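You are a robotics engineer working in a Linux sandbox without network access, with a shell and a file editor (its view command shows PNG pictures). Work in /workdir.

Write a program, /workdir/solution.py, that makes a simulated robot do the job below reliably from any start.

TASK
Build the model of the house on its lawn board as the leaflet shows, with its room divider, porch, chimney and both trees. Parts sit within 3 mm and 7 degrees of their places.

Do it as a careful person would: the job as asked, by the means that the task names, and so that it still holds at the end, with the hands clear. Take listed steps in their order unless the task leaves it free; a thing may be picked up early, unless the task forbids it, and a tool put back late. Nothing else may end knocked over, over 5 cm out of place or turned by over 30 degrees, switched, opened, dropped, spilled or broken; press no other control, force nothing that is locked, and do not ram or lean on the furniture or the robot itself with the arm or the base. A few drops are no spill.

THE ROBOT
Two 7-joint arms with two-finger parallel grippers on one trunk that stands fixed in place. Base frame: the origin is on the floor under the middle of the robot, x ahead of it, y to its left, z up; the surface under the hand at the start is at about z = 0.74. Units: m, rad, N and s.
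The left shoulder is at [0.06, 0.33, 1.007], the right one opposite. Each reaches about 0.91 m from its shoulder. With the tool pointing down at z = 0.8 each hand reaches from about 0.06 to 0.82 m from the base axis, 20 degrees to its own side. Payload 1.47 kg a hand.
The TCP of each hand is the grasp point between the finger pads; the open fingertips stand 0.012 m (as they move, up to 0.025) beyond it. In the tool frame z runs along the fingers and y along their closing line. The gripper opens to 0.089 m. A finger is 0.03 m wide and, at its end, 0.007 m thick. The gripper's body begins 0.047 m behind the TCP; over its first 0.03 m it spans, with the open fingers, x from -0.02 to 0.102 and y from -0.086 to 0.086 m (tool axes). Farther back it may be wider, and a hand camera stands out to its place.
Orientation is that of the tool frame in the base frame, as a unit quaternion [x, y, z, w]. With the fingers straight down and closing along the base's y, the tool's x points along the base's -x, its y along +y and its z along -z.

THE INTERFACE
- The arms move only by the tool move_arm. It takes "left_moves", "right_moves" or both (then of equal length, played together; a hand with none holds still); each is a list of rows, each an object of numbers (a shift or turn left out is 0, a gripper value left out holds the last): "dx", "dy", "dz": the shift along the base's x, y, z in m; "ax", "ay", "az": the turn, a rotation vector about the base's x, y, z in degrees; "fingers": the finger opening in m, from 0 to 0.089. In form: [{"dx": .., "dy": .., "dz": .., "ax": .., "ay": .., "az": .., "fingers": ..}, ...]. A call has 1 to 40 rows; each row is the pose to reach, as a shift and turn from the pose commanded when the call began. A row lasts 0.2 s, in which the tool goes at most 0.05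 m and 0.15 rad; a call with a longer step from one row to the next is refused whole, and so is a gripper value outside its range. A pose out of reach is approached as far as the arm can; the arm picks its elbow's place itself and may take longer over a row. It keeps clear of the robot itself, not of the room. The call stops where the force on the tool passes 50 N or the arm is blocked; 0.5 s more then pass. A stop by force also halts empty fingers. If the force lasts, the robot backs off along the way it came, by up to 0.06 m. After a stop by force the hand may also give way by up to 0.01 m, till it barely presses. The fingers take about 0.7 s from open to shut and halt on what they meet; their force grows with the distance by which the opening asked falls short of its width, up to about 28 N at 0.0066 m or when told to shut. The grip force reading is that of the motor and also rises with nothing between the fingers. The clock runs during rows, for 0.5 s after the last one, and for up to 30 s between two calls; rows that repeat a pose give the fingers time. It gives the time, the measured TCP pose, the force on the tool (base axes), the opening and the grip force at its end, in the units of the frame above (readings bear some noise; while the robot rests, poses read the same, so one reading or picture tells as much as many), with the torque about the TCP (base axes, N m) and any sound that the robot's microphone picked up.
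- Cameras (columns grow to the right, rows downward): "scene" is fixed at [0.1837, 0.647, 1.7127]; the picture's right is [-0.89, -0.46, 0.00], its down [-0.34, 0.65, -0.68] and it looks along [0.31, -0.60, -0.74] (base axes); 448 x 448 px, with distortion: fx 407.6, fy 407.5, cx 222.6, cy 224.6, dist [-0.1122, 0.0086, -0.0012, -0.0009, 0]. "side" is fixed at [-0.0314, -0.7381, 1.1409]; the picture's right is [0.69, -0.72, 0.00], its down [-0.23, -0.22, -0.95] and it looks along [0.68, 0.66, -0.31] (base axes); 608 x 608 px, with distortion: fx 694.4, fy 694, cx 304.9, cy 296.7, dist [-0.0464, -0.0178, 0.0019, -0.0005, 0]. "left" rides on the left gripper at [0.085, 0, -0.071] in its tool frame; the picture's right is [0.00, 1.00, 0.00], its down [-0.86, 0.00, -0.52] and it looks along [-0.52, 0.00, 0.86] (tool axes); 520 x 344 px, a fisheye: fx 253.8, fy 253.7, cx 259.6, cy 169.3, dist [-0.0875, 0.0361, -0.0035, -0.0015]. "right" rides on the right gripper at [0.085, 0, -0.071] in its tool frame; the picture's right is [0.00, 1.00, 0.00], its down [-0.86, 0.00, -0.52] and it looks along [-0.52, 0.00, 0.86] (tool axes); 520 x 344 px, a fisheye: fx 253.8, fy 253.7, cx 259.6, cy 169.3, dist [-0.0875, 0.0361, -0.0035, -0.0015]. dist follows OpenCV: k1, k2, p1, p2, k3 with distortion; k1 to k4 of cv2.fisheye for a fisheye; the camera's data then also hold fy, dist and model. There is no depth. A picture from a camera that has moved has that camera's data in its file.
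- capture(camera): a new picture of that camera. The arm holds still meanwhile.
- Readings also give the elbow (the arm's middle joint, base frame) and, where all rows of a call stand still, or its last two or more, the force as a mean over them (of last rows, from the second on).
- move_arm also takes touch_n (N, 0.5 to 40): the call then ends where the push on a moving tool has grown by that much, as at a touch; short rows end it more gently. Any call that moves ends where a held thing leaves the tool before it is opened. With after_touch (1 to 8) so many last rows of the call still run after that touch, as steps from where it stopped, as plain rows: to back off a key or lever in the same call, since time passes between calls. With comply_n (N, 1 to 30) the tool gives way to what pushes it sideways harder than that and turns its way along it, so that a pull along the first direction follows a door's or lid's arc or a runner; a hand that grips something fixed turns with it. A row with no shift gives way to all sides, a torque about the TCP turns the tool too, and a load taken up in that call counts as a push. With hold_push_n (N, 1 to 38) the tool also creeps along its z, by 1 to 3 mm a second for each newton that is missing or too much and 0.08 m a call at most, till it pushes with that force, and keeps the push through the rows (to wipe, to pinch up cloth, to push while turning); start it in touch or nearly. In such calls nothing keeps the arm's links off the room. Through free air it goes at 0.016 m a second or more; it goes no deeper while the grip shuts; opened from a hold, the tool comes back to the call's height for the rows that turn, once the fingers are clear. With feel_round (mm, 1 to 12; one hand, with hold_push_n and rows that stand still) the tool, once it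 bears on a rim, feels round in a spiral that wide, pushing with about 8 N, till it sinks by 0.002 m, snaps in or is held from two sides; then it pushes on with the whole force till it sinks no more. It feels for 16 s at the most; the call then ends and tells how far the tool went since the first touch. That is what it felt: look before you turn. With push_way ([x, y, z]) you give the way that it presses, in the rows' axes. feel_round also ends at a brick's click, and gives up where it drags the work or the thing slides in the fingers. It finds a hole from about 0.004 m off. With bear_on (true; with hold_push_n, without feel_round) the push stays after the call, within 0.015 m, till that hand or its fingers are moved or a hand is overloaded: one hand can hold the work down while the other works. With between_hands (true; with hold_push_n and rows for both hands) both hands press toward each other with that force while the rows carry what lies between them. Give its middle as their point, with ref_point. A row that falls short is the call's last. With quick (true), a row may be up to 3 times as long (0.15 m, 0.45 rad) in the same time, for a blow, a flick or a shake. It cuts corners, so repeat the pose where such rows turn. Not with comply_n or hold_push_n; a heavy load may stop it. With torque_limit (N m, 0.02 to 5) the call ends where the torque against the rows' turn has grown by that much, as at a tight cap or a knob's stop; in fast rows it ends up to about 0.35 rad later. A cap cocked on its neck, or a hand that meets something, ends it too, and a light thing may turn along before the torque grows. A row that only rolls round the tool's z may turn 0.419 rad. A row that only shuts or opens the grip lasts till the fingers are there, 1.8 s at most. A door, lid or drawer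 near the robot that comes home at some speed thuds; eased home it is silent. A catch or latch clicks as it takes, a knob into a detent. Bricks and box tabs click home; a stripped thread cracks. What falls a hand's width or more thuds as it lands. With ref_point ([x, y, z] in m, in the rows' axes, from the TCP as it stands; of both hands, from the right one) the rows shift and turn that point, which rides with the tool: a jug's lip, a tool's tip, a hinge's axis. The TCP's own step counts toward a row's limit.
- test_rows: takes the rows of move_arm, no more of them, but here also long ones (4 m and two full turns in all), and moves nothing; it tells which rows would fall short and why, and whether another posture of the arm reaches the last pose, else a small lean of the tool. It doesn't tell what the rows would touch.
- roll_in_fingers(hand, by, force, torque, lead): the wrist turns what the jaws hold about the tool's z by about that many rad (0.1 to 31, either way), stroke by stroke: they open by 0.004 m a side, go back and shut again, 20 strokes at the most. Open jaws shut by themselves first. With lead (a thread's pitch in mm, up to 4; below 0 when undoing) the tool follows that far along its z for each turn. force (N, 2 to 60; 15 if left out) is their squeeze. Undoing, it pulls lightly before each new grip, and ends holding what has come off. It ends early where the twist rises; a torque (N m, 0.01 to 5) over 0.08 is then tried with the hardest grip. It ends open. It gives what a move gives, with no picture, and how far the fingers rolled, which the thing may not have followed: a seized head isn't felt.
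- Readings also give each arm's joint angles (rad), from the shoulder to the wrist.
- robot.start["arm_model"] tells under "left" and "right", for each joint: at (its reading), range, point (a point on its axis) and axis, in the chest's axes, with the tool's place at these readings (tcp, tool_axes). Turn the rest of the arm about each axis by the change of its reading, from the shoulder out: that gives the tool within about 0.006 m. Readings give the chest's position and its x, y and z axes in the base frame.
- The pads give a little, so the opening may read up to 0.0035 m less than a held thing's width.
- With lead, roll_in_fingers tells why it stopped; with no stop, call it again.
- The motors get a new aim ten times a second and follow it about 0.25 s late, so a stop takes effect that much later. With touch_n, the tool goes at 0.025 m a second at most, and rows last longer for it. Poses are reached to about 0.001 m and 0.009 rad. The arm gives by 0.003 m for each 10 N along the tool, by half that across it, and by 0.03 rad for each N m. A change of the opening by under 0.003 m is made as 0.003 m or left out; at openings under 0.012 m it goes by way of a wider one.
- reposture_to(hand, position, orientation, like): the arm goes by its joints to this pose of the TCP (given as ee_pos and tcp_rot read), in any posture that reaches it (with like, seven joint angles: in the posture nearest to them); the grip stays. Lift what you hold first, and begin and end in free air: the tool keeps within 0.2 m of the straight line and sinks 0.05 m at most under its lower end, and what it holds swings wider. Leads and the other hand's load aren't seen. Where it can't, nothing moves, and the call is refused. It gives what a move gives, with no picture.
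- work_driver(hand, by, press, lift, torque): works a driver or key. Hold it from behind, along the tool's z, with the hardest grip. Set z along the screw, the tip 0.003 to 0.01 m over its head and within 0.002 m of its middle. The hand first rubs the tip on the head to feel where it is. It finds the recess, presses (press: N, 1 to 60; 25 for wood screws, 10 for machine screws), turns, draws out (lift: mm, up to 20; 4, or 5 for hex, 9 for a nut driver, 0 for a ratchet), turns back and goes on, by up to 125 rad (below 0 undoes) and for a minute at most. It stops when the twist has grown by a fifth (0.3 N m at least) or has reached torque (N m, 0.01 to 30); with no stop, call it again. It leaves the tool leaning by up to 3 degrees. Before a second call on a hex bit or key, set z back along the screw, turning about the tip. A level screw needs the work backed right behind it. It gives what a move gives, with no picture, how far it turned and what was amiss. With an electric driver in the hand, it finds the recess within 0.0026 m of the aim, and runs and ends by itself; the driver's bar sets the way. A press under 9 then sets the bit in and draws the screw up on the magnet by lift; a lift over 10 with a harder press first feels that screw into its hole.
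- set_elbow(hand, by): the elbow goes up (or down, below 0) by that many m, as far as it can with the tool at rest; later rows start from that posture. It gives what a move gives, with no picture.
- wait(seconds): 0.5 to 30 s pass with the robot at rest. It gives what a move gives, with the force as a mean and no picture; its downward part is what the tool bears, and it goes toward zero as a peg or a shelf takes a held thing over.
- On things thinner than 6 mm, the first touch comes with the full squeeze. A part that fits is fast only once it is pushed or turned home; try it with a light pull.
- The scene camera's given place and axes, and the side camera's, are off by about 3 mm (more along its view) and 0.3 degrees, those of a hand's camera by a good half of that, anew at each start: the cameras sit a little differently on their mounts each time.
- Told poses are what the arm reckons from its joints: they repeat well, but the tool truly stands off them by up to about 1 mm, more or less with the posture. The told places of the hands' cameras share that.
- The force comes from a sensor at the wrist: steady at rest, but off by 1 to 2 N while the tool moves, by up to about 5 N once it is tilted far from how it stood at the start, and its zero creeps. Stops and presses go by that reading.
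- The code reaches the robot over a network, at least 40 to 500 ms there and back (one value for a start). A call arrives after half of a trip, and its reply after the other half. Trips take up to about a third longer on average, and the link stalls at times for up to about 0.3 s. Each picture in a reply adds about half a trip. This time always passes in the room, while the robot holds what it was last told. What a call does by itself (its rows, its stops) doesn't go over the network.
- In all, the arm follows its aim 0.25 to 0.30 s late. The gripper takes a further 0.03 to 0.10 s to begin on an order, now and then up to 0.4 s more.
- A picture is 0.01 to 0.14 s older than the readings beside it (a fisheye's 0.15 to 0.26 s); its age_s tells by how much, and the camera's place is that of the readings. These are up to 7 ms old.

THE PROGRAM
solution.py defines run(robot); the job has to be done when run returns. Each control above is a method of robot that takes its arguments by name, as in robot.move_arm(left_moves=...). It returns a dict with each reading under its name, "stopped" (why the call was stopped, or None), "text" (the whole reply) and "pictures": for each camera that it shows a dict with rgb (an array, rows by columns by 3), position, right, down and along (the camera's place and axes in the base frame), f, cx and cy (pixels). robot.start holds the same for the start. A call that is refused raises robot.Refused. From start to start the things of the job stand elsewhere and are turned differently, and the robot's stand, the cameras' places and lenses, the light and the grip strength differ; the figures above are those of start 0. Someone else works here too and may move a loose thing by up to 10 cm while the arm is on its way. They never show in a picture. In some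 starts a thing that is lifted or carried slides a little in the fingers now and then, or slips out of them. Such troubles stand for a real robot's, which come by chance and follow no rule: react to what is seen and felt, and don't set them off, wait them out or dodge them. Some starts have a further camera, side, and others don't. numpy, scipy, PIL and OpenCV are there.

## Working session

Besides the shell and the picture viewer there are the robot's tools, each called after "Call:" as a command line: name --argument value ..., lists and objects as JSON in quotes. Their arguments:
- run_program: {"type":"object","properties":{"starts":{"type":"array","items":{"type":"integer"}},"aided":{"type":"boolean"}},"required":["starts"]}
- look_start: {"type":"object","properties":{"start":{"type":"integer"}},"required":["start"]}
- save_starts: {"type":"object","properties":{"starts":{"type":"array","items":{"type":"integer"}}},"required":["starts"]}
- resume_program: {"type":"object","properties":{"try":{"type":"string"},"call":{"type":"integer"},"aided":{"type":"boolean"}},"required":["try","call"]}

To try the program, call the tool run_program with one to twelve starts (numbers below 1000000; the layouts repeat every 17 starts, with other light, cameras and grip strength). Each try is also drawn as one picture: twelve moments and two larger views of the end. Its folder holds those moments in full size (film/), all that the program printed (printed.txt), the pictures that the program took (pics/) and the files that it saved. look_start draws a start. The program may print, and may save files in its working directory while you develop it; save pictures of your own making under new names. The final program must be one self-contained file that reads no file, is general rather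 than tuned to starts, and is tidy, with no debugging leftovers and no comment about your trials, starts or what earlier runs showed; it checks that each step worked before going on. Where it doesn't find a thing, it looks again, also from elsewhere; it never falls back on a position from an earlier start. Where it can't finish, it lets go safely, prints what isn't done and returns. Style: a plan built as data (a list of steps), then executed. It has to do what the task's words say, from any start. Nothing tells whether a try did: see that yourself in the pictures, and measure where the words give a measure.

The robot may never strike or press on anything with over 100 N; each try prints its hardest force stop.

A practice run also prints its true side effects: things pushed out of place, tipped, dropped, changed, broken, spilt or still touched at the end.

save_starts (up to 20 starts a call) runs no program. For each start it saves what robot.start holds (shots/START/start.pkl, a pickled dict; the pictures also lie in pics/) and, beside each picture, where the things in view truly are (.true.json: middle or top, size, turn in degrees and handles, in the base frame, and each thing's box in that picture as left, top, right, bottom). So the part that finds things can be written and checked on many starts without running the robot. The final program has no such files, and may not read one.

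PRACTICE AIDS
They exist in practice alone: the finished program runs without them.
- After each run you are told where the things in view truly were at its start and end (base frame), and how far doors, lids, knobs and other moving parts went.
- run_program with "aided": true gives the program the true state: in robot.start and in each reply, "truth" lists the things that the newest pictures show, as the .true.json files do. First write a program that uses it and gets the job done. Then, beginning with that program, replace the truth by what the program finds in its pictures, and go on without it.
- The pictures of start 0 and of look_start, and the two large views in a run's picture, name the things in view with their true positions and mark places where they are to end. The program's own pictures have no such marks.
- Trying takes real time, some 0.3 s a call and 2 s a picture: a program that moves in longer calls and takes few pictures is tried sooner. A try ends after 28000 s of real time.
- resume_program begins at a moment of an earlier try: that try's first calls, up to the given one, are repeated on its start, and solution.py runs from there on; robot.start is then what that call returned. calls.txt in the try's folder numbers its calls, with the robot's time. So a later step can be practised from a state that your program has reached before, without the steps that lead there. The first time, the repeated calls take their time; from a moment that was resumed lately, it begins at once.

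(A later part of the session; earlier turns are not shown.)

```bash
cd /workdir; cat src/1_geometry.py src/2_models.py
```

```text
"""Builds the model house on its lawn board, in the order of the leaflet.

The program keeps a small 3D model of every part, fits these models to the pictures of the
two hand cameras, and plans each grasp against them.  Lengths are in metres, except in the
part drawings and wherever MM stands beside a number.
"""
import itertools
from contextlib import suppress
from dataclasses import dataclass
from functools import cached_property, lru_cache

import cv2
import numpy as np
from scipy.spatial import ConvexHull
from scipy.spatial.transform import Rotation

MM = 1e-3
X, Y, Z = np.eye(3)
HANDS = ("left", "right")


class Trouble(Exception):
    """A step did not work out as planned."""


# ---------------------------------------------------------------------------- geometry

def unit(vectors):
    return vectors / (np.linalg.norm(vectors, axis=-1, keepdims=True) + 1e-12)


def turn(vectors):
    """Rotation matrices of rotation vectors."""
    return Rotation.from_rotvec(vectors).as_matrix()


def turn_vector(matrices):
    return Rotation.from_matrix(matrices).as_rotvec()


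def about(axis, degrees):
    return turn(np.radians(degrees) * np.asarray(axis, float))


def pose(position=(0, 0, 0), rotation=np.eye(3)):
    matrix = np.eye(4)
    matrix[:3, :3], matrix[:3, 3] = rotation, position
    return matrix


def inverse(frame):
    return pose(-frame[:3, :3].T @ frame[:3, 3], frame[:3, :3].T)


def apply(frame, points):
    return points @ frame[:3, :3].T + frame[:3, 3]


def shifted(frame, shift):
    return pose(frame[:3, 3] + shift, frame[:3, :3])


def turned(frame, rotation, pivot):
    return pose(pivot + rotation @ (frame[:3, 3] - pivot), rotation @ frame[:3, :3])


def between(first, second, share):
    rotation = turn(share * turn_vector(second[:3, :3] @ first[:3, :3].T)) @ first[:3, :3]
    return pose((1 - share) * first[:3, 3] + share * second[:3, 3], rotation)


def trace(corners, step, angle=7.5):
    """Poses in small steps along straight lines through these ones, without the first."""
    path = []
    for first, second in zip(corners, corners[1:]):
        count = int(np.max(np.divide(gap(first, second), (step, angle)))) + 1
        path += [between(first, second, (k + 1) / count) for k in range(count)]
    return path


def gap(first, second):
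    """Distance and angle in degrees between two poses."""
    angle = np.linalg.norm(turn_vector(second[:3, :3] @ first[:3, :3].T))
    return np.linalg.norm(second[:3, 3] - first[:3, 3]), np.degrees(angle)


def slant(first, second):
    """Angle in degrees between two unit vectors."""
    return np.degrees(np.arccos(np.clip(first @ second, -1, 1)))


def swing(first, second):
    """The smallest rotation that takes one unit vector to another."""
    return about(unit(np.cross(first, second)), slant(first, second))


class Solid:
    """A convex body of one colour, given by its corners in millimetres."""

    def __init__(self, corners, colour):
        self.corners, self.colour = np.array(corners, float) * MM, colour
        hull = ConvexHull(self.corners)
        normals = hull.equations[:, :3]
        kinds, face = np.unique(np.argmax(normals @ normals.T > 0.99999, axis=1), return_inverse=True)
        self.planes = hull.equations[kinds]
        self.triangles, self.normals = self.corners[hull.simplices], normals
        self.edges = [(*self.corners[np.delete(hull.simplices[i], k)], normals[i], normals[j])
                      for i, others in enumerate(hull.neighbors) for k, j in enumerate(others)
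                      if face[i] < face[j]]


def box(xs, ys, zs, colour):
    return Solid(list(itertools.product(xs, ys, zs)), colour)


def plate(outline, ys, colour):
    """A plate with this outline in x and z."""
    return Solid([(x, y, z) for x, z in outline for y in ys], colour)


def lathe(profile, colour, middle=(0, 0), sides=20):
    """A round body from pairs of radius and height."""
    angles = np.arange(sides) * 2 * np.pi / sides
    return Solid([(middle[0] + r * np.cos(a), middle[1] + r * np.sin(a), z)
                  for r, z in profile for a in angles], colour)


class Shape:
    """A union of solids, with points along its edges and on its surface."""

    def __init__(self, solids, spacing=3 * MM):
        self.planes = np.vstack([solid.planes for solid in solids])
        counts = [len(solid.planes) for solid in solids]
        self.firsts = np.cumsum([0] + counts[:-1])
        self.owner = np.repeat(np.arange(len(solids)), counts)
        self.colours = np.array([COLOUR_NAMES.index(solid.colour) for solid in solids])
        corners = np.vstack([solid.corners for solid in solids])
        self.hull = corners[ConvexHull(corners).vertices]
        self.middle = (corners.min(0) + corners.max(0)) / 2
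        self.radius = np.linalg.norm(corners - self.middle, axis=1).max()
        random = np.random.default_rng(0)
        self._sample_edges(solids, spacing, random)
        self._sample_surface(solids, spacing, random)

    def _sample_edges(self, solids, spacing, random):
        rows = []
        for start, end, first, second in (edge for solid in solids for edge in solid.edges):
            length = np.linalg.norm(end - start)
            count = max(1, round(length / spacing * 2))
            for share in (np.arange(count) + 0.5) / count:
                rows.append([*(start + share * (end - start)), *unit(end - start), *first, *second,
                             length / count * random.random() ** -1])
        rows = np.array(rows)
        rows = rows[self.depth(rows[:, :3]) > -0.3 * MM]
        self.edge_points, self.edge_ways = rows[:, :3], rows[:, 3:6]
        self.edge_normals, self.edge_rank = (rows[:, 6:9], rows[:, 9:12]), rows[:, 12]
        self.edge_sharp = np.sum(rows[:, 6:9] * rows[:, 9:12], axis=1) < 0.8

    def _sample_surface(self, solids, spacing, random):
        triangles = np.vstack([solid.triangles for solid in solids])
        normals = np.vstack([solid.normals for solid in solids])
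        colours = np.repeat(self.colours, [len(solid.triangles) for solid in solids])
        sides = triangles[:, 1:] - triangles[:, :1]
        areas = np.linalg.norm(np.cross(sides[:, 0], sides[:, 1]), axis=1) / 2
        count = max(600, int(areas.sum() / spacing ** 2))
        chosen = random.choice(len(areas), count, p=areas / areas.sum())
        points = np.einsum("nk,nkd->nd", random.dirichlet(np.ones(3), count), triangles[chosen])
        outer = self.depth(points + 0.01 * MM * normals[chosen]) > 0
        self.points, self.normals = points[outer], normals[chosen][outer]
        self.point_colours, self.area = colours[chosen][outer], areas.sum() * outer.mean()
        self.cloud = np.vstack([self.points, self.edge_points[self.edge_sharp][::2], self.hull])

    def depth(self, points):
        """Roughly how far the points lie outside the shape; below zero they are inside."""
        heights = points @ self.planes[:, :3].T + self.planes[:, 3]
        return np.maximum.reduceat(heights, self.firsts, axis=1).min(axis=1)

    def cast(self, origin, ways):
        """Distance, colour and surface normal where rays from one origin meet the shape."""
        slopes = ways @ self.planes[:, :3].T
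        slopes[slopes == 0] = 1e-12
        reach = -(self.planes[:, :3] @ origin + self.planes[:, 3]) / slopes
        entries = np.where(slopes < 0, reach, -np.inf)
        enter = np.maximum.reduceat(entries, self.firsts, axis=1)
        leave = np.minimum.reduceat(np.where(slopes > 0, reach, np.inf), self.firsts, axis=1)
        enter[(enter > leave) | (enter < 0)] = np.inf
        solid = enter.argmin(axis=1)
        plane = np.where(self.owner == solid[:, None], entries, -np.inf).argmax(axis=1)
        return enter.min(axis=1), self.colours[solid], self.planes[plane, :3]


# ---------------------------------------------------------------------------- the kit

# Mean and spread of log(red / green), log(blue / green) and log brightness, against the table.
COLOURS = {
    "table": (0.0, 0.0, -0.1, 0.018, 0.018, 0.17),
    "lawn": (-0.26, -0.5, -0.45, 0.03, 0.05, 0.18),
    "soil": (0.2, -0.2, -1.35, 0.06, 0.09, 0.2),
    "floor": (0.23, -0.4, -0.2, 0.025, 0.04, 0.2),
    "white": (0.01, -0.045, 0.0, 0.018, 0.028, 0.28),
    "hole": (0.15, -0.28, -1.3, 0.15, 0.2, 0.45),
    "wood": (0.2, -0.32, -0.3, 0.03, 0.045, 0.28),
    "yellow": (0.22, -0.96, -0.45, 0.04, 0.13, 0.28),
    "cream": (0.06, -0.15, -0.25, 0.027, 0.04, 0.33),
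    "blue": (-0.13, 0.09, -0.45, 0.027, 0.03, 0.3),
    "pane": (-0.05, 0.04, -0.8, 0.06, 0.07, 0.33),
    "red": (0.8, -0.15, -0.8, 0.13, 0.1, 0.3),
    "brick": (0.47, -0.14, -0.7, 0.08, 0.045, 0.25),
    "stone": (0.0, -0.03, -0.2, 0.018, 0.022, 0.25),
    "slate": (-0.05, 0.08, -0.65, 0.02, 0.027, 0.22),
    "orange": (0.5, -0.63, -0.5, 0.05, 0.07, 0.28),
    "bark": (0.22, -0.25, -0.85, 0.07, 0.08, 0.28),
    "needles": (-0.33, -0.24, -0.9, 0.05, 0.05, 0.25),
    "black": (0.01, -0.03, -1.4, 0.04, 0.06, 0.25),
}
COLOUR_NAMES = list(COLOURS)

FOOT = 8            # how deep a foot goes into its slot
BOARD_HEIGHT = 20
STAND_HEIGHT = 18
PITCH = 36 / 55     # slope of the roof
RIDGE = 48.5        # height of the roof's underside, at the ridge, over its lowest edge


def patch(xs, ys, colour, layer=1):
    """A coloured rectangle on a level face."""
    return box(xs, ys, (-1, 0.02 * layer), colour)


def bore(middle, radius):
    return lathe([(radius, -1), (radius, 0.06)], "hole", middle, sides=12)


def slot(middle, length, width=8):
    (x, y), a, b = middle, length / 2 + 0.1, width / 2 + 0.1
    return patch((x - a, x + a), (y - b, y + b), "hole", layer=3)


def tab(middle, length, width=8, colour="wood", height=FOOT + 1):
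    rings = [(-1, 0), (0, 3), (0, height)]
    return Solid([(middle + i * (length / 2 + less), j * (width / 2 + less), z)
                  for less, z in rings for i in (-1, 1) for j in (-1, 1)], colour)


def window(x):
    return box((x - 10.8, x + 10.8), (-4.1, 4.1), (34.3, 58), "pane")


def post(radius, height, colour):
    return lathe([(radius - 1, 0), (radius, 3), (radius, height)], colour)


def board_shape():
    solids = [box((-150, 150), (-100, 100), (-BOARD_HEIGHT, 0), "soil"),
              patch((-150, 150), (-100, 100), "lawn"), patch((-85.2, 85.2), (-30.1, 80.1), "floor", 2),
              patch((-40.2, 40.2), (-72, -30.1), "white", 2), patch((-16.2, 16.2), (-100, -72), "white", 2),
              slot((0, 76), 120), slot((0, -26), 16), slot((-35, 25), 8, 60), slot((50, 53), 18, 18)]
    for side in (-1, 1):
        solids += [slot((81 * side, 25), 8, 80), slot((43 * side, -26), 40),
                   bore((28 * side, -54), 5.2), bore((122 * side, -55), 4.1)]
    return Shape(solids, spacing=5 * MM)


def roof_shape():
    def slab(section, side, ys, colour):
        return Solid([(x, side * y, RIDGE - PITCH * y + z) for x, z in section for y in ys], colour)

    solids = [box((-96, 96), (-4.8, 4.8), (RIDGE, 63), "slate"),
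              slab(itertools.product((40, 60), (4.6, 5.7)), 1, (18, 38), "hole")]
    for side in (-1, 1):
        solids.append(slab(itertools.product((-96, 96), (0, 5.6)), side, (0, 66.2), "slate"))
        solids += [slab([(86 * end, 1), (92 * end, 1), (92 * end, -5.2), (91 * end, -5.2)], side, (0, 66), "white")
                   for end in (-1, 1)]
    return Shape(solids, spacing=4 * MM)


def make_shapes():
    ball = [(19 * np.sin(a), 44 - 19 * np.cos(a)) for a in np.linspace(0.15, np.pi - 0.15, 10)]
    tiers = [[(17, 26.3), (17, 34.3), (8.5, 46)], [(13.5, 44.5), (13.5, 51.5), (7, 66)],
             [(9, 64), (9, 69.5), (2.5, 85)]]
    return {
        "board": board_shape(),
        "rack": Shape([box((-82, 82), (-110, 110), (-STAND_HEIGHT, 0), "wood"),
                       slot((0, -88), 60), slot((-43, -44), 40), slot((43, -44), 40),
                       slot((0, 0), 120), slot((0, 44), 80), slot((0, 88), 80)], spacing=5 * MM),
        "holder": Shape([box((-80, 80), (-50, 50), (-STAND_HEIGHT, 0), "wood"),
                         slot((-56, -28), 16), bore((0, -28), 5.2), bore((56, -28), 5.2),
                         bore((-56, 28), 4.1), bore((0, 28), 4.1), slot((56, 28), 18, 18)], spacing=4 * MM),
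        "divider": Shape([box((-46.5, 46.5), (-4, 4), (FOOT, 68), "yellow"), tab(0, 60)]),
        "door": Shape([box((-12, 12), (-4, 4), (FOOT, 52), "red"), tab(0, 16)], spacing=2 * MM),
        "doorway wall": Shape([box((-76.5, -13), (-4, 4), (FOOT, 75), "cream"),
                               box((13, 76.5), (-4, 4), (FOOT, 75), "cream"),
                               box((-20, 20), (-4, 4), (54, 75), "cream"),
                               tab(-43, 40), tab(43, 40), window(-52), window(52)]),
        "window wall": Shape([box((-76.5, 76.5), (-4, 4), (FOOT, 75), "cream"), tab(0, 120),
                              window(-50), window(0), window(50)]),
        "gable": Shape([plate([(-55, FOOT), (55, FOOT), (55, 75), (0, 111), (-55, 75)], (-4, 4), "blue"),
                        tab(0, 80), window(0)]),
        "column": Shape([post(5, 56, "white"), lathe([(2.6, 55), (2.6, 61.5), (1.8, 64)], "white", sides=12)],
                        spacing=2 * MM),
        "canopy": Shape([box((-23, 23), (-40, 40), (0, 10), "slate")]
                        + [lathe([(2.9, -0.06), (2.9, 10.06)], "hole", (0, y), 12) for y in (-28, 28)]),
        "roof": roof_shape(),
        "chimney": Shape([tab(0, 17.7, 17.7, "brick", 132), box((-11, 11), (-11, 11), (130.5, 136), "stone")]),
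        "maple": Shape([post(4, 28, "bark"), lathe(ball, "orange", sides=24)], spacing=2 * MM),
        "fir": Shape([post(4, 28, "bark")] + [lathe(tier, "needles") for tier in tiers], spacing=2 * MM),
    }


SHAPES = make_shapes()
ROUND = ("column", "maple", "fir")
TURNS_ALIKE = {"roof": 1, "chimney": 4, **dict.fromkeys(ROUND, 24)}

# The ways in which a part can lie on a level surface: turns away from upright.
LYING = {"door": [(X, 90), (Y, 90)], "column": [(Y, 90)], "chimney": [(Y, 89)], "canopy": [(Y, 90)],
         "fir": [(Y, 101), (Y, 64)], "maple": [(Y, 70)], "roof": [(X, 138), (X, -138)]}


def socket(x, y, degrees=0, z=-FOOT):
    """The pose of a part on a board or stand, from millimetres."""
    return pose(np.array([x, y, z]) * MM, about(Z, degrees))


STOCK = {
    "rack": [("divider", socket(0, -88)), ("doorway wall", socket(0, -44)), ("window wall", socket(0, 0)),
             ("gable", socket(0, 44)), ("gable", socket(0, 88))],
    "holder": [("door", socket(-56, -28)), ("column", socket(0, -28)), ("column", socket(56, -28)),
               ("chimney", socket(56, 28))],
}
TREE_SOCKETS = [socket(-56, 28), socket(0, 28)]


class Thing:
    """Something on the table and where it is believed to be; it moves with its base, if it has one."""

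    def __init__(self, name, shape, local=None, base=None):
        self.name, self.shape, self.local, self.base = name, shape, local, base
        self.grasped = None     # its pose in the fingers when they took it

    @property
    def frame(self):
        return self.local if self.base is None else self.base.frame @ self.local

    @frame.setter
    def frame(self, frame):
        self.local = frame if self.base is None else inverse(self.base.frame) @ frame

    @property
    def middle(self):
        return apply(self.frame, self.shape.middle)

    def attach(self, base):
        frame, self.base = self.frame, base
        self.frame = frame

    def symmetries(self):
        count = TURNS_ALIKE.get(self.name, 2)
        return np.array([pose(rotation=about(Z, 360 * k / count)) for k in range(count)])

    def resting(self, rotation, level):
        """The pose over the origin in which it touches a level surface."""
        return pose((0, 0, level - (self.shape.hull @ rotation[2]).min()), rotation)

    def error(self, goal):
        """Distance and angle from a pose, allowing for its symmetry."""
        distance = np.linalg.norm(self.middle - apply(goal, self.shape.middle))
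        if self.name in ROUND:
            return distance, slant(self.frame[:3, 2], goal[:3, 2])
        return distance, min(gap(self.frame, goal @ symmetry)[1] for symmetry in self.symmetries())
```

```bash
cd /workdir; cat src/3_vision.py src/4_arms.py
```

```text
# ---------------------------------------------------------------------------- the gripper

def finger_reach(opening):
    """How far the fingertips stand beyond the TCP."""
    return np.sqrt(0.055 ** 2 - (opening / 2 - 0.009) ** 2) - 0.0292


@lru_cache(maxsize=None)
def finger_shape(opening):
    """The two fingers in the tool's frame."""
    inner, tip = opening / 2 / MM + 0.2, finger_reach(opening) / MM - 2.5
    outline = [(-16, tip - 40), (16, tip - 40), (16, tip - 2.7), (13.3, tip), (-13.3, tip), (-16, tip - 2.7)]
    return Shape([solid for side in (-1, 1) for solid in (
        plate(outline, (side * inner, side * (inner + 5.9)), "black"),
        box((-8, 8), (side * (inner + 4), side * (inner + 12.7)), (tip - 40, tip - 8), "black"))])


def gripper_boxes(opening):
    """Boxes around the fingers, knuckles, body, camera and wrist: lower and upper corners."""
    inner, tip = opening / 2 / MM, finger_reach(opening) / MM
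    boxes = []
    for half, ys, zs in ((15, (0, 7), (tip - 42, tip)), (10, (0, 14), (tip - 42, tip - 8)),
                         (18, (3, 20), (tip - 58, tip - 41)), (18, (3, 34), (-50, tip - 52)),
                         (12, (3, 44), (-60, tip - 59))):
        for side in (-1, 1):
            low, high = sorted(side * (inner + y) for y in ys)
            boxes.append([(-half, low, zs[0]), (half, high, zs[1])])
    boxes += [[(-22, -58, -75), (22, 58, -46)], [(-38, -58, -140), (38, 58, -70)],
              [(66, -24, -98), (106, 24, -56)], [(30, -10, -135), (85, 10, -85)],
              [(-68, -24, -135), (-30, 24, -95)], [(-48, -48, -200), (48, 48, -135)],
              [(-85, -85, -310), (85, 85, -200)]]
    return np.array(boxes) * MM


@lru_cache(maxsize=None)
def gripper_shade(opening):
    """All of the gripper that can hide something from a camera, fingers apart."""
    boxes = gripper_boxes(opening)[4:-1] / MM
    return Shape([box(*zip(*corners), "black") for corners in boxes], spacing=20 * MM)


# ---------------------------------------------------------------------------- vision

COLOUR_TABLE = np.array(list(COLOURS.values()))
TABLE_COLOUR, BLACK, UNKNOWN = COLOUR_NAMES.index("table"), COLOUR_NAMES.index("black"), -1
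COARSE = 2          # pixels to a cell of the colour maps
WORKSPACE = np.array([(0.2, -0.7), (0.95, 0.7)])        # the corners of where things are looked for


class View:
    """One picture of a hand camera."""

    def __init__(self, picture, correction):
        axes = np.array([picture["right"], picture["down"], picture["along"]]).T
        self.frame = pose(picture["position"], Rotation.from_matrix(axes).as_matrix()) @ correction
        self.image = np.asarray(picture["rgb"], np.float32)
        self.focal = np.array([picture["f"], picture.get("fy", picture["f"])])
        self.centre = np.array([picture["cx"], picture["cy"]])
        self.distortion = np.append(np.asarray(picture["dist"])[::-1], 1)
        self.grey, self.table, self.grippers = None, None, []
        self._maps = None

    @property
    def origin(self):
        return self.frame[:3, 3]

    def project(self, points):
        local = (points - self.origin) @ self.frame[:3, :3]
        aside = np.hypot(local[..., 0], local[..., 1]) + 1e-12
        angle = np.minimum(np.arctan2(aside, local[..., 2]), 1.5)
        scale = angle * np.polyval(self.distortion, angle ** 2) / aside
        return local[..., :2] * scale[..., None] * self.focal + self.centre

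    def rays(self, pixels):
        flat = (pixels - self.centre) / self.focal
        bent = np.linalg.norm(flat, axis=-1, keepdims=True)
        angles = np.linspace(0, 1.5, 300)
        angle = np.interp(bent, angles * np.polyval(self.distortion, angles ** 2), angles)
        return np.concatenate([unit(flat) * np.sin(angle), np.cos(angle)], axis=-1) @ self.frame[:3, :3].T

    def shows(self, pixels, border=0):
        size = np.array(self.image.shape[1::-1]) - 1
        inside = np.all((pixels >= border) & (pixels <= size - border), axis=-1)
        return inside & (np.linalg.norm(pixels - self.centre, axis=-1) < 250 - border)

    def colours(self, pixels):
        maps = pixels.astype(np.float32)
        return cv2.remap(self.image, maps[..., 0], maps[..., 1], cv2.INTER_LINEAR,
                         borderMode=cv2.BORDER_REPLICATE)

    def tints(self, colours):
        logs = np.log(colours * (140 / self.grey) + 6) - np.log(146)
        return np.stack([logs[..., 0] - logs[..., 1], logs[..., 2] - logs[..., 1], logs.mean(axis=-1)], axis=-1)

    def likeness(self, colours, kinds, shade=0):
        """How much colours look like those of the kit, from 0 to 1; shade is an allowance for dark ones."""
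        table = COLOUR_TABLE[kinds]
        misfit = self.tints(colours) - table[..., :3]
        misfit = np.sum((misfit / table[..., 3:] / (1 + shade * np.maximum(-misfit[..., 2:], 0))) ** 2, axis=-1)
        return np.where(kinds == UNKNOWN, 0.5, 1 / (1 + (misfit / 9) ** 2))

    def cast(self, rays, things):
        """Distance, colour and surface normal of what the model holds along these rays."""
        distance = np.where(rays[:, 2] < -0.05, (self.table - self.origin[2]) / np.minimum(rays[:, 2], -0.05), 9.0)
        colour = np.where(distance < 9, TABLE_COLOUR, UNKNOWN)
        normal = np.tile(Z, (len(rays), 1))
        for thing in dict.fromkeys((*things, *self.grippers)):
            towards = thing.middle - self.origin
            near = np.flatnonzero(towards @ towards - np.maximum(rays @ towards, 0) ** 2 < thing.shape.radius ** 2)
            if len(near):
                rotation = thing.frame[:3, :3]
                reach, kind, facing = thing.shape.cast(apply(inverse(thing.frame), self.origin), rays[near] @ rotation)
                first = reach < distance[near]
                near = near[first]
                distance[near], normal[near] = reach[first], facing[first] @ rotation.T
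                colour[near] = kind[first]
        return distance, colour, normal

    def balance(self, things, widths, with_tint):
        """Adjusts grey, the table's colour in this picture, by those pixels that look as expected."""
        pixels = np.mgrid[10:self.image.shape[1]:12, 10:self.image.shape[0]:12].reshape(2, -1).T
        rays = self.rays(pixels)
        distance, kinds, _ = self.cast(rays, things)
        usable = self.shows(pixels, 8) & (kinds != BLACK) & (distance < 0.6) \
            & (self.origin[0] + distance * rays[:, 0] > 0.42)
        colours = self.colours(pixels[None])[0][usable]
        for width in widths:
            misfit = self.tints(colours) - COLOUR_TABLE[kinds[usable], :3]
            alike = (np.abs(misfit[:, :2]).max(axis=1) < width) & (colours[:, 1] > 50)
            if alike.sum() > 20:
                red, blue, bright = np.median(misfit[alike], axis=0)
                self.grey = self.grey * np.exp(bright + with_tint * (np.array([red, 0, blue]) - (red + blue) / 3))

    def maps(self):
        """Rays of a coarse grid of pixels, and the likeness of each cell to each colour."""
        if self._maps is None:
            small = cv2.resize(self.image, None, fx=1 / COARSE, fy=1 / COARSE, interpolation=cv2.INTER_AREA)
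            cells = np.stack(np.meshgrid(*map(np.arange, small.shape[1::-1])), axis=-1)
            pixels = (cells + 0.5) * COARSE - 0.5
            likeness = self.likeness(small[:, :, None], np.arange(len(COLOURS)))
            self._maps = self.rays(pixels), self.shows(pixels), likeness.astype(np.float32)
        return self._maps


def find_edges(view, thing, things, reach, shade=0):
    """Points on a thing's visible edges, their sideways directions in pixels per metre, how many
    pixels that way the picture has its edge, and how much each can be trusted."""
    shape = thing.shape
    sight = apply(inverse(thing.frame), view.origin) - shape.edge_points
    first, second = (np.sum(normals * sight, axis=1) > 0 for normals in shape.edge_normals)
    span = np.linalg.norm(np.cross(shape.edge_ways, sight), axis=1) / np.sum(sight ** 2, axis=1)
    spacing = 4 if shape.radius > 0.09 else 2
    keep = ((first != second) | (first & shape.edge_sharp)) & (shape.edge_rank * span * view.focal[0] > spacing)
    points, ways = apply(thing.frame, shape.edge_points[keep]), shape.edge_ways[keep] @ thing.frame[:3, :3].T
    keep = view.shows(view.project(points), 4)
    points, ways = points[keep], ways[keep]

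    sight = points - view.origin
    distance = np.linalg.norm(sight, axis=1)
    aside = unit(np.cross(sight, ways))
    nudge = aside * (distance * 1.5 / view.focal[0])[:, None]
    hit = view.cast(unit(np.vstack([sight, sight - nudge, sight + nudge])), things)
    depth, kinds, normals = (np.split(values, 3) for values in hit)
    differ = (kinds[1] != kinds[2]) | (np.sum(normals[1] * normals[2], axis=1) < 0.8) \
        | (np.abs(depth[1] - depth[2]) > 0.01)
    keep = (depth[0] > distance - 0.5 * MM) & differ & ((kinds[1] != BLACK) | (kinds[2] != BLACK))
    if not keep.any():
        return np.zeros((0, 3)), np.zeros((0, 3)), np.zeros(0), np.zeros(0), np.zeros(0, bool)
    points, ways, aside, before, after = (v[keep] for v in (points, ways, aside, kinds[1], kinds[2]))

    pixels = view.project(points)
    along = unit(view.project(points + 0.1 * MM * ways) - pixels)
    across = along[:, ::-1] * [1, -1]
    scale = np.sum((view.project(points + 0.1 * MM * aside) - pixels) * across, axis=1) / (0.1 * MM)
    across *= np.sign(scale)[:, None]
    steps = np.arange(-reach - 2.5, reach + 2.6, 0.5)
    lines = pixels[:, None] + steps[:, None] * across[:, None]
    colours = sum(view.colours(lines + k * along[:, None]) for k in (-1, 0, 1)) / 3
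    change = np.linalg.norm(colours[:, 4:] - colours[:, :-4], axis=2)
    lower, middle, upper = change[:, 2:-4], change[:, 3:-3], change[:, 4:-2]
    likely = (view.likeness(colours[:, :-10], before[:, None], shade) + 0.1) \
        * (view.likeness(colours[:, 10:], after[:, None], shade) + 0.1)
    worth = middle / (middle + 20) * np.sqrt(likely) * ((middle >= lower) & (middle > upper) & (middle > 5))
    best = np.arange(len(points)), np.argmax(worth / (1 + (steps[5:-5] / reach) ** 2), axis=1)
    finer = 0.25 * (lower - upper)[best] / np.minimum((lower + upper - 2 * middle)[best], -1e-6)
    offsets = steps[5:-5][best[1]] + np.clip(finer, -0.25, 0.25)
    return points, aside * np.abs(scale)[:, None], offsets, worth[best], before != after


class Freedom:
    """Things, or a camera, that may be off as one: by about shift (mm) and tilt (degrees)."""

    def __init__(self, members, shift, tilt, axes=np.eye(3), pivot=None):
        self.members, self.axes = members, axes
        self.pivot = members[0].middle if pivot is None else pivot
        self.spread = np.r_[np.ones(3) * MM * shift, np.ones(3) * np.radians(tilt)]

    def slopes(self, points, ways):
        return np.hstack([ways @ self.axes, np.cross(points - self.pivot, ways) @ self.axes])

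    def moved(self, frame, change):
        return shifted(turned(frame, turn(self.axes @ change[3:]), self.pivot), self.axes @ change[:3])


def fit(freedoms, views, things, reaches=(8, 5, 3, 2, 2)):
    """Moves things and cameras until the model's edges lie on those in the pictures.

    Gives, for each of the things, how many of its edge points were found and how many were sought.
    """
    starts = {member: member.frame for freedom in freedoms for member in freedom.members}
    movers = [member for member in starts if isinstance(member, Thing)]
    pairs, things = list(itertools.product(views, movers)), [*movers, *things]
    stiffness = np.diag(np.concatenate([freedom.spread for freedom in freedoms]) ** -2)
    change = np.zeros(len(stiffness))
    for reach in reaches:
        found = [find_edges(view, thing, things, reach) for view, thing in pairs]
        slopes = np.vstack([np.hstack([each.slopes(*edges[:2]) * ((thing in each.members) - (view in each.members))
                                       for each in freedoms]) for (view, thing), edges in zip(pairs, found)])
        offsets, worth, distinct = (np.concatenate([edges[k] for edges in found]) for k in (2, 3, 4))
        step = np.zeros(len(change))
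        for width in np.geomspace(reach, max(0.7, reach / 4), 5):
            weights = worth / (1 + ((offsets - slopes @ step) / width) ** 2) ** 2
            step = np.linalg.solve(slopes.T @ (slopes * weights[:, None]) + stiffness,
                                   slopes.T @ (weights * offsets) - stiffness @ change)
        change += step
        for member, frame in starts.items():
            for freedom, share in zip(freedoms, change.reshape(-1, 6)):
                frame = freedom.moved(frame, share) if member in freedom.members else frame
            member.frame = frame
    agree = distinct & (np.abs(offsets - slopes @ step) < 1.3) & (worth > 0.15)
    owners = np.repeat([movers.index(thing) for _, thing in pairs], [len(edges[0]) for edges in found])
    return {thing: np.array([agree[owners == k].sum(), distinct[owners == k].sum()]) for k, thing in enumerate(movers)}


def support(thing, views, things):
    """By how many the edge points of a thing that the pictures bear out exceed those that they don't."""
    found = (find_edges(view, thing, things, 2, shade=1.2)[2:] for view in views)
    return sum(distinct @ (2 * worth * np.exp(-offsets ** 2 / 2) - 0.6) for offsets, worth, distinct in found)


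def visible(view, points, things):
    sight = points - view.origin
    free = view.cast(unit(sight), things)[0] > np.linalg.norm(sight, axis=1) - 1.5 * MM
    return free & view.shows(view.project(points))


def colour_match(group, views, things, count=200):
    """The share of a group's visible surface that has the right colour, and its size in pixels."""
    right = size = 0
    for view, thing in itertools.product(views, group):
        shape, frame = thing.shape, thing.frame
        points, normals = apply(frame, shape.points[:count]), shape.normals[:count] @ frame[:3, :3].T
        sight = view.origin - points
        pixels = np.maximum(np.sum(sight * normals, axis=1), 0) / np.linalg.norm(sight, axis=1) ** 3 \
            * shape.area / count * view.focal[0] ** 2 * visible(view, points, [*group, *things])
        right += pixels @ view.likeness(view.colours(view.project(points)[None])[0], shape.point_colours[:count])
        size += pixels.sum()
    return right / max(size, 1), size


class Evidence:
    """How much better a group of things would explain a picture than the rest of the model does."""

    def __init__(self, view, others):
        self.view = view
        rays, valid, likeness = view.maps()
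        depth, colour, _ = view.cast(rays.reshape(-1, 3), others)
        self.depth, colour = depth.reshape(valid.shape), colour.reshape(valid.shape)
        explained = np.take_along_axis(likeness, colour[..., None], axis=2)
        self.gain = (likeness - np.maximum(explained, 0.35)) * (valid & (colour != BLACK))[..., None]

    def seeds(self, colour):
        """Origins and directions of the rays to the cells on the table that have this colour and are unexplained."""
        view = self.view
        cells = cv2.erode((self.gain[..., colour] > 0.3).astype(np.uint8), np.ones((2, 2), np.uint8))
        rays = view.maps()[0][cells > 0]
        rays = rays[rays[:, 2] < -0.3]
        spots = view.origin + rays * (view.table + 0.02 - view.origin[2]) / rays[:, 2:]
        rays = rays[np.all((spots[:, :2] > WORKSPACE[0]) & (spots[:, :2] < WORKSPACE[1]), axis=1)]
        return np.hstack([np.tile(view.origin, (len(rays), 1)), rays])

    def score(self, points, normals, colours, areas):
        """The gain, in pixels, from surface points of several trial poses."""
        view = self.view
        sight = view.origin - points
        distance = np.linalg.norm(sight, axis=-1)
        cells = np.floor((view.project(points) + 0.5) / COARSE).astype(int)
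        column, row = (np.clip(cells[..., k], 0, self.depth.shape[1 - k] - 1) for k in (0, 1))
        seen = (column == cells[..., 0]) & (row == cells[..., 1]) & (distance < self.depth[row, column] + 0.006)
        pixels = np.maximum(np.sum(sight * normals, axis=-1), 0) / distance ** 3 * areas * view.focal[0] ** 2
        return np.sum(self.gain[row, column, colours] * pixels * seen, axis=-1), np.sum(pixels * seen, axis=-1)


class Search:
    """Looks for a group of things by their colours, trying many poses of the first of them."""

    def __init__(self, group, views, things):
        self.random = np.random.default_rng(int(views[-1].image.sum()))
        self.evidence = [Evidence(view, [thing for thing in things if thing not in group]) for view in views]
        self.places = [np.eye(4) if thing is group[0] else inverse(group[0].frame) @ thing.frame for thing in group]
        count = 150 if len(group) == 1 else 80
        parts = [(apply(place, shape.points[:count]), shape.normals[:count] @ place[:3, :3].T,
                  shape.point_colours[:count], np.full(count, shape.area / count))
                 for place, shape in zip(self.places, (thing.shape for thing in group))]
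        self.points, self.normals, self.colours, self.areas = map(np.concatenate, zip(*parts))
        self.middle = group[0].shape.middle

    def rate(self, frames):
        """Gain and visible size, in pixels, at each of these poses."""
        rotations = np.swapaxes(frames[:, :3, :3], 1, 2)
        points, normals = self.points @ rotations + frames[:, None, :3, 3], self.normals @ rotations
        return np.sum([each.score(points, normals, self.colours, self.areas) for each in self.evidence], axis=0)

    def guesses(self, rests, count=4000):
        """Poses, turned and slid from resting ones, that cover a pixel of one of the group's main colours."""
        shares = np.bincount(self.colours, self.areas * (self.colours != COLOUR_NAMES.index("soil")))
        colours, found = np.flatnonzero(shares > 0.4 * shares.max()), [np.zeros((0, 4, 4))]
        for colour in colours:
            seeds = np.vstack([each.seeds(colour) for each in self.evidence])
            if len(seeds):
                seeds, frames, points = (self.random.choice(each, count // len(colours))
                                         for each in (seeds, rests, self.points[self.colours == colour]))
                frames[:, :3, :3] = turn(self.random.uniform(0, 2 * np.pi, (len(frames), 1)) * Z) @ frames[:, :3, :3]
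                points = np.einsum("nij,nj->ni", frames[:, :3, :3], points)
                reach = (points[:, 2] + frames[:, 2, 3] - seeds[:, 2]) / seeds[:, 5]
                frames[:, :2, 3] = (seeds[:, :3] + reach[:, None] * seeds[:, 3:] - points)[:, :2]
                found.append(frames)
        return np.concatenate(found)

    def improve(self, frames, shift, tilt, axes=np.eye(3), keep=8, rounds=7, tries=30):
        """Lets the best few unlike poses climb by ever smaller random steps; best first."""
        frames = frames[np.argsort(-self.rate(frames)[0])]
        best = []
        for frame in frames[:300]:
            if len(best) < keep and all(np.abs((frame - other)[:3] * [1, 1, 1, 20]).max() > 0.4 for other in best):
                best.append(frame)
        best = np.array(best)
        for size in np.geomspace(1, 0.12, rounds):
            steps = self.random.normal(size=(len(best) * tries, 6)) * np.r_[np.array(shift) * MM, np.radians(tilt)] * size
            steps[::tries] = 0
            trials = np.repeat(best, tries, axis=0)
            middles = trials[:, :3, :3] @ self.middle + trials[:, :3, 3] + steps[:, :3] @ axes.T
            trials[:, :3, :3] = turn(steps[:, 3:] @ axes.T) @ trials[:, :3, :3]
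            trials[:, :3, 3] = middles - trials[:, :3, :3] @ self.middle
            gains = self.rate(trials)[0].reshape(len(best), tries)
            best = trials.reshape(len(best), tries, 4, 4)[np.arange(len(best)), gains.argmax(axis=1)]
        return best[np.argsort(-gains.max(axis=1))]


# ---------------------------------------------------------------------------- the arms

DOWN = np.diag([-1.0, 1.0, -1.0])
WIDE_OPEN = 0.089
HAND_LENGTH, WRIST_OFFSET, ARM_LENGTH = 0.247, 0.076, 0.649


class Arm:
    """The joints of one arm, and the poses that it can reach."""

    def __init__(self, start, side):
        model = start["arm_model"][side]
        chest = pose(start["chest position"], np.transpose(start["chest axes"]))
        self.zero = np.array(model["at"])
        self.limits = np.transpose(model["range"]) + [[0.2], [-0.2]]
        self.limits[0, [3, 5]] = 0.55, 0.3      # the elbow and the wrist stay a little bent
        self.points = apply(chest, np.array(model["point"]))
        self.axes = unit(np.array(model["axis"]) @ chest[:3, :3].T)
        self.tool = chest @ pose(model["tcp"], np.transpose(model["tool_axes"]))
        self.shoulder = self.points[0]

    def stretch(self, tools):
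        """How far the arm must be stretched for these poses of the tool; at 1 it is straight."""
        along = tools[..., :3, 2]
        way = self.shoulder - tools[..., :3, 3] + HAND_LENGTH * along
        height = np.sum(way * along, axis=-1)
        aside = np.linalg.norm(way - height[..., None] * along, axis=-1)
        return np.hypot(height, aside - WRIST_OFFSET) / ARM_LENGTH

    def roll(self, tools):
        """Roughly the angle of the last joint: zero when the camera is on the far side of the hand."""
        outward = tools[..., :3, 3] - HAND_LENGTH * tools[..., :3, 2] - self.shoulder
        sideways = np.cross(Z, outward)
        return np.arctan2(np.sum(tools[..., :3, 0] * sideways, axis=-1), -np.sum(tools[..., :3, 1] * sideways, axis=-1))

    def forward(self, joints):
        frame, points, axes = np.eye(4), [], []
        for point, axis, rotation in zip(self.points, self.axes, turn(self.axes * (joints - self.zero)[:, None])):
            points.append(apply(frame, point))
            axes.append(frame[:3, :3] @ axis)
            frame = frame @ pose(point - rotation @ point, rotation)
        return frame @ self.tool, np.array(points), np.array(axes)

    def follow(self, path, joints):
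        """The joint angles at the end of a path, with the elbow kept as it is; None if it is out of reach."""
        for goal in path:
            for _ in range(25):
                tool, points, axes = self.forward(joints)
                error = np.r_[goal[:3, 3] - tool[:3, 3], 0.3 * turn_vector(goal[:3, :3] @ tool[:3, :3].T)]
                if np.linalg.norm(error) < MM:
                    break
                slopes = np.vstack([np.cross(axes, tool[:3, 3] - points).T, 0.3 * axes.T]) * (np.arange(7) != 2)
                step = slopes.T @ np.linalg.solve(slopes @ slopes.T + 1e-4 * np.eye(6), error)
                joints = np.clip(joints + step * min(1, 0.4 / np.abs(step).max()), *self.limits)
            else:
                return None
        return joints

    def posture(self, goal):
        """Joint angles with the elbow up that reach a pose, or None."""
        outward = goal[:3, 3] - HAND_LENGTH * goal[:3, 2] - self.shoulder
        heading, mirror = np.arctan2(outward[1], outward[0]), self.axes[0, 2]
        return self.follow([goal], np.array([heading * mirror, 0.4, 0, 1.5, 0, 1.2, -self.roll(goal) * mirror]))


class Hand:
    """Moves one gripper and knows where it is."""

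    def __init__(self, robot, side):
        self.robot, self.side, self.arm = robot, side, Arm(robot.start, side)
        self.outward = np.sign(self.arm.shoulder[1])
        self.tool = Thing("tool", None)
        self.read(robot.start)
        self.mount = inverse(self.frame) @ View(robot.start["pictures"][side], np.eye(4)).frame
        self.correction, self.grey, self.pinch = np.eye(4), np.full(3, 140.0), None

    @property
    def frame(self):
        return self.tool.frame

    def read(self, reply):
        rotation = Rotation.from_quat(reply[f"{self.side}_tcp_rot"]).as_matrix()
        self.tool.frame = pose(reply[f"{self.side}_ee_pos"], rotation)
        self.width, self.joints = reply[f"{self.side}_grip_width"], np.array(reply[f"{self.side}_joint angles"])

    def rows(self, path, **extra):
        rows, twist = [], np.zeros(3)
        for frame in path:
            shift = frame[:3, 3] - self.frame[:3, 3]
            short = np.degrees(turn_vector(frame[:3, :3] @ self.frame[:3, :3].T))
            twist = min(short, short - 360 * unit(short), key=lambda way: np.linalg.norm(way - twist))
            rows.append(dict(zip(("dx", "dy", "dz", "ax", "ay", "az"), np.r_[shift, twist].tolist()), **extra))
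        return {f"{self.side}_moves": rows}

    def can_follow(self, path):
        return "short" not in self.robot.test_rows(**self.rows(path))["text"]

    def move(self, *corners, step=0.035, touch=None, **extra):
        """Goes through these poses in straight lines; tells whether it got there without a touch."""
        path = trace([self.frame, *corners], step) + [corners[-1]]
        for part in np.array_split(path, (len(path) + 19) // 20):
            reply = self.robot.move_arm(**self.rows(part, **extra), **({"touch_n": touch} if touch else {}))
            self.read(reply)
            if reply["stopped"] and touch and "as much as was asked" in reply["stopped"]:
                return False
            if reply["stopped"] or "out of reach" in reply["text"]:
                raise Trouble(f"the {self.side} hand was stopped: {reply['stopped'] or 'out of reach'}")
        if not touch and gap(self.frame, corners[-1])[0] > 0.003:       # the arm had given way to a push before
            self.read(self.robot.move_arm(**self.rows(trace([self.frame, corners[-1]], 0.01))))
        return True

    def shift(self, way, **options):
        return self.move(shifted(self.frame, way), **options)

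    def grip(self, opening):
        self.read(self.robot.move_arm(**self.rows([self.frame] * 2, fingers=float(opening))))

    def reposture(self, goal, joints):
        try:
            self.read(self.robot.reposture_to(hand=self.side, position=goal[:3, 3].tolist(), like=joints.tolist(),
                                              orientation=Rotation.from_matrix(goal[:3, :3]).as_quat().tolist()))
        except self.robot.Refused as refusal:
            raise Trouble(f"the {self.side} arm can't change its posture: {refusal}")

    def outline(self):
        """The fingers and the rest of the gripper as things."""
        opening = round(self.width, 3)
        return [Thing("fingers", finger_shape(opening), self.frame), Thing("body", gripper_shade(opening), self.frame)]

    def look(self):
        view = View(self.robot.capture(camera=self.side)["pictures"][self.side], self.correction)
        self.tool.frame = view.frame @ inverse(self.mount @ self.correction)
        view.grey = self.grey
        return view

    def calibrate(self, views):
        """Finds how the camera really sits, from where the open fingers appear in its pictures."""
        errors = []
        for view in views:
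            told = view.frame
            fingers = Thing("fingers", finger_shape(round(self.width, 4)), told @ inverse(self.mount))
            others, view.grippers = view.grippers, []
            fit([Freedom([view], 3, 0.15, pivot=view.origin), Freedom([fingers], 0.01, 0.01)], [view], [],
                reaches=(10, 6, 4, 2, 2))
            error, view.frame, view.grippers = inverse(told) @ view.frame, told, others
            errors.append(np.r_[error[:3, 3], turn_vector(error[:3, :3])])
        error = np.median(errors, axis=0)
        self.correction, self.grey = pose(error[:3], turn(error[3:])), np.median([view.grey for view in views], axis=0)
        for view in views:
            view.frame = view.frame @ self.correction
```

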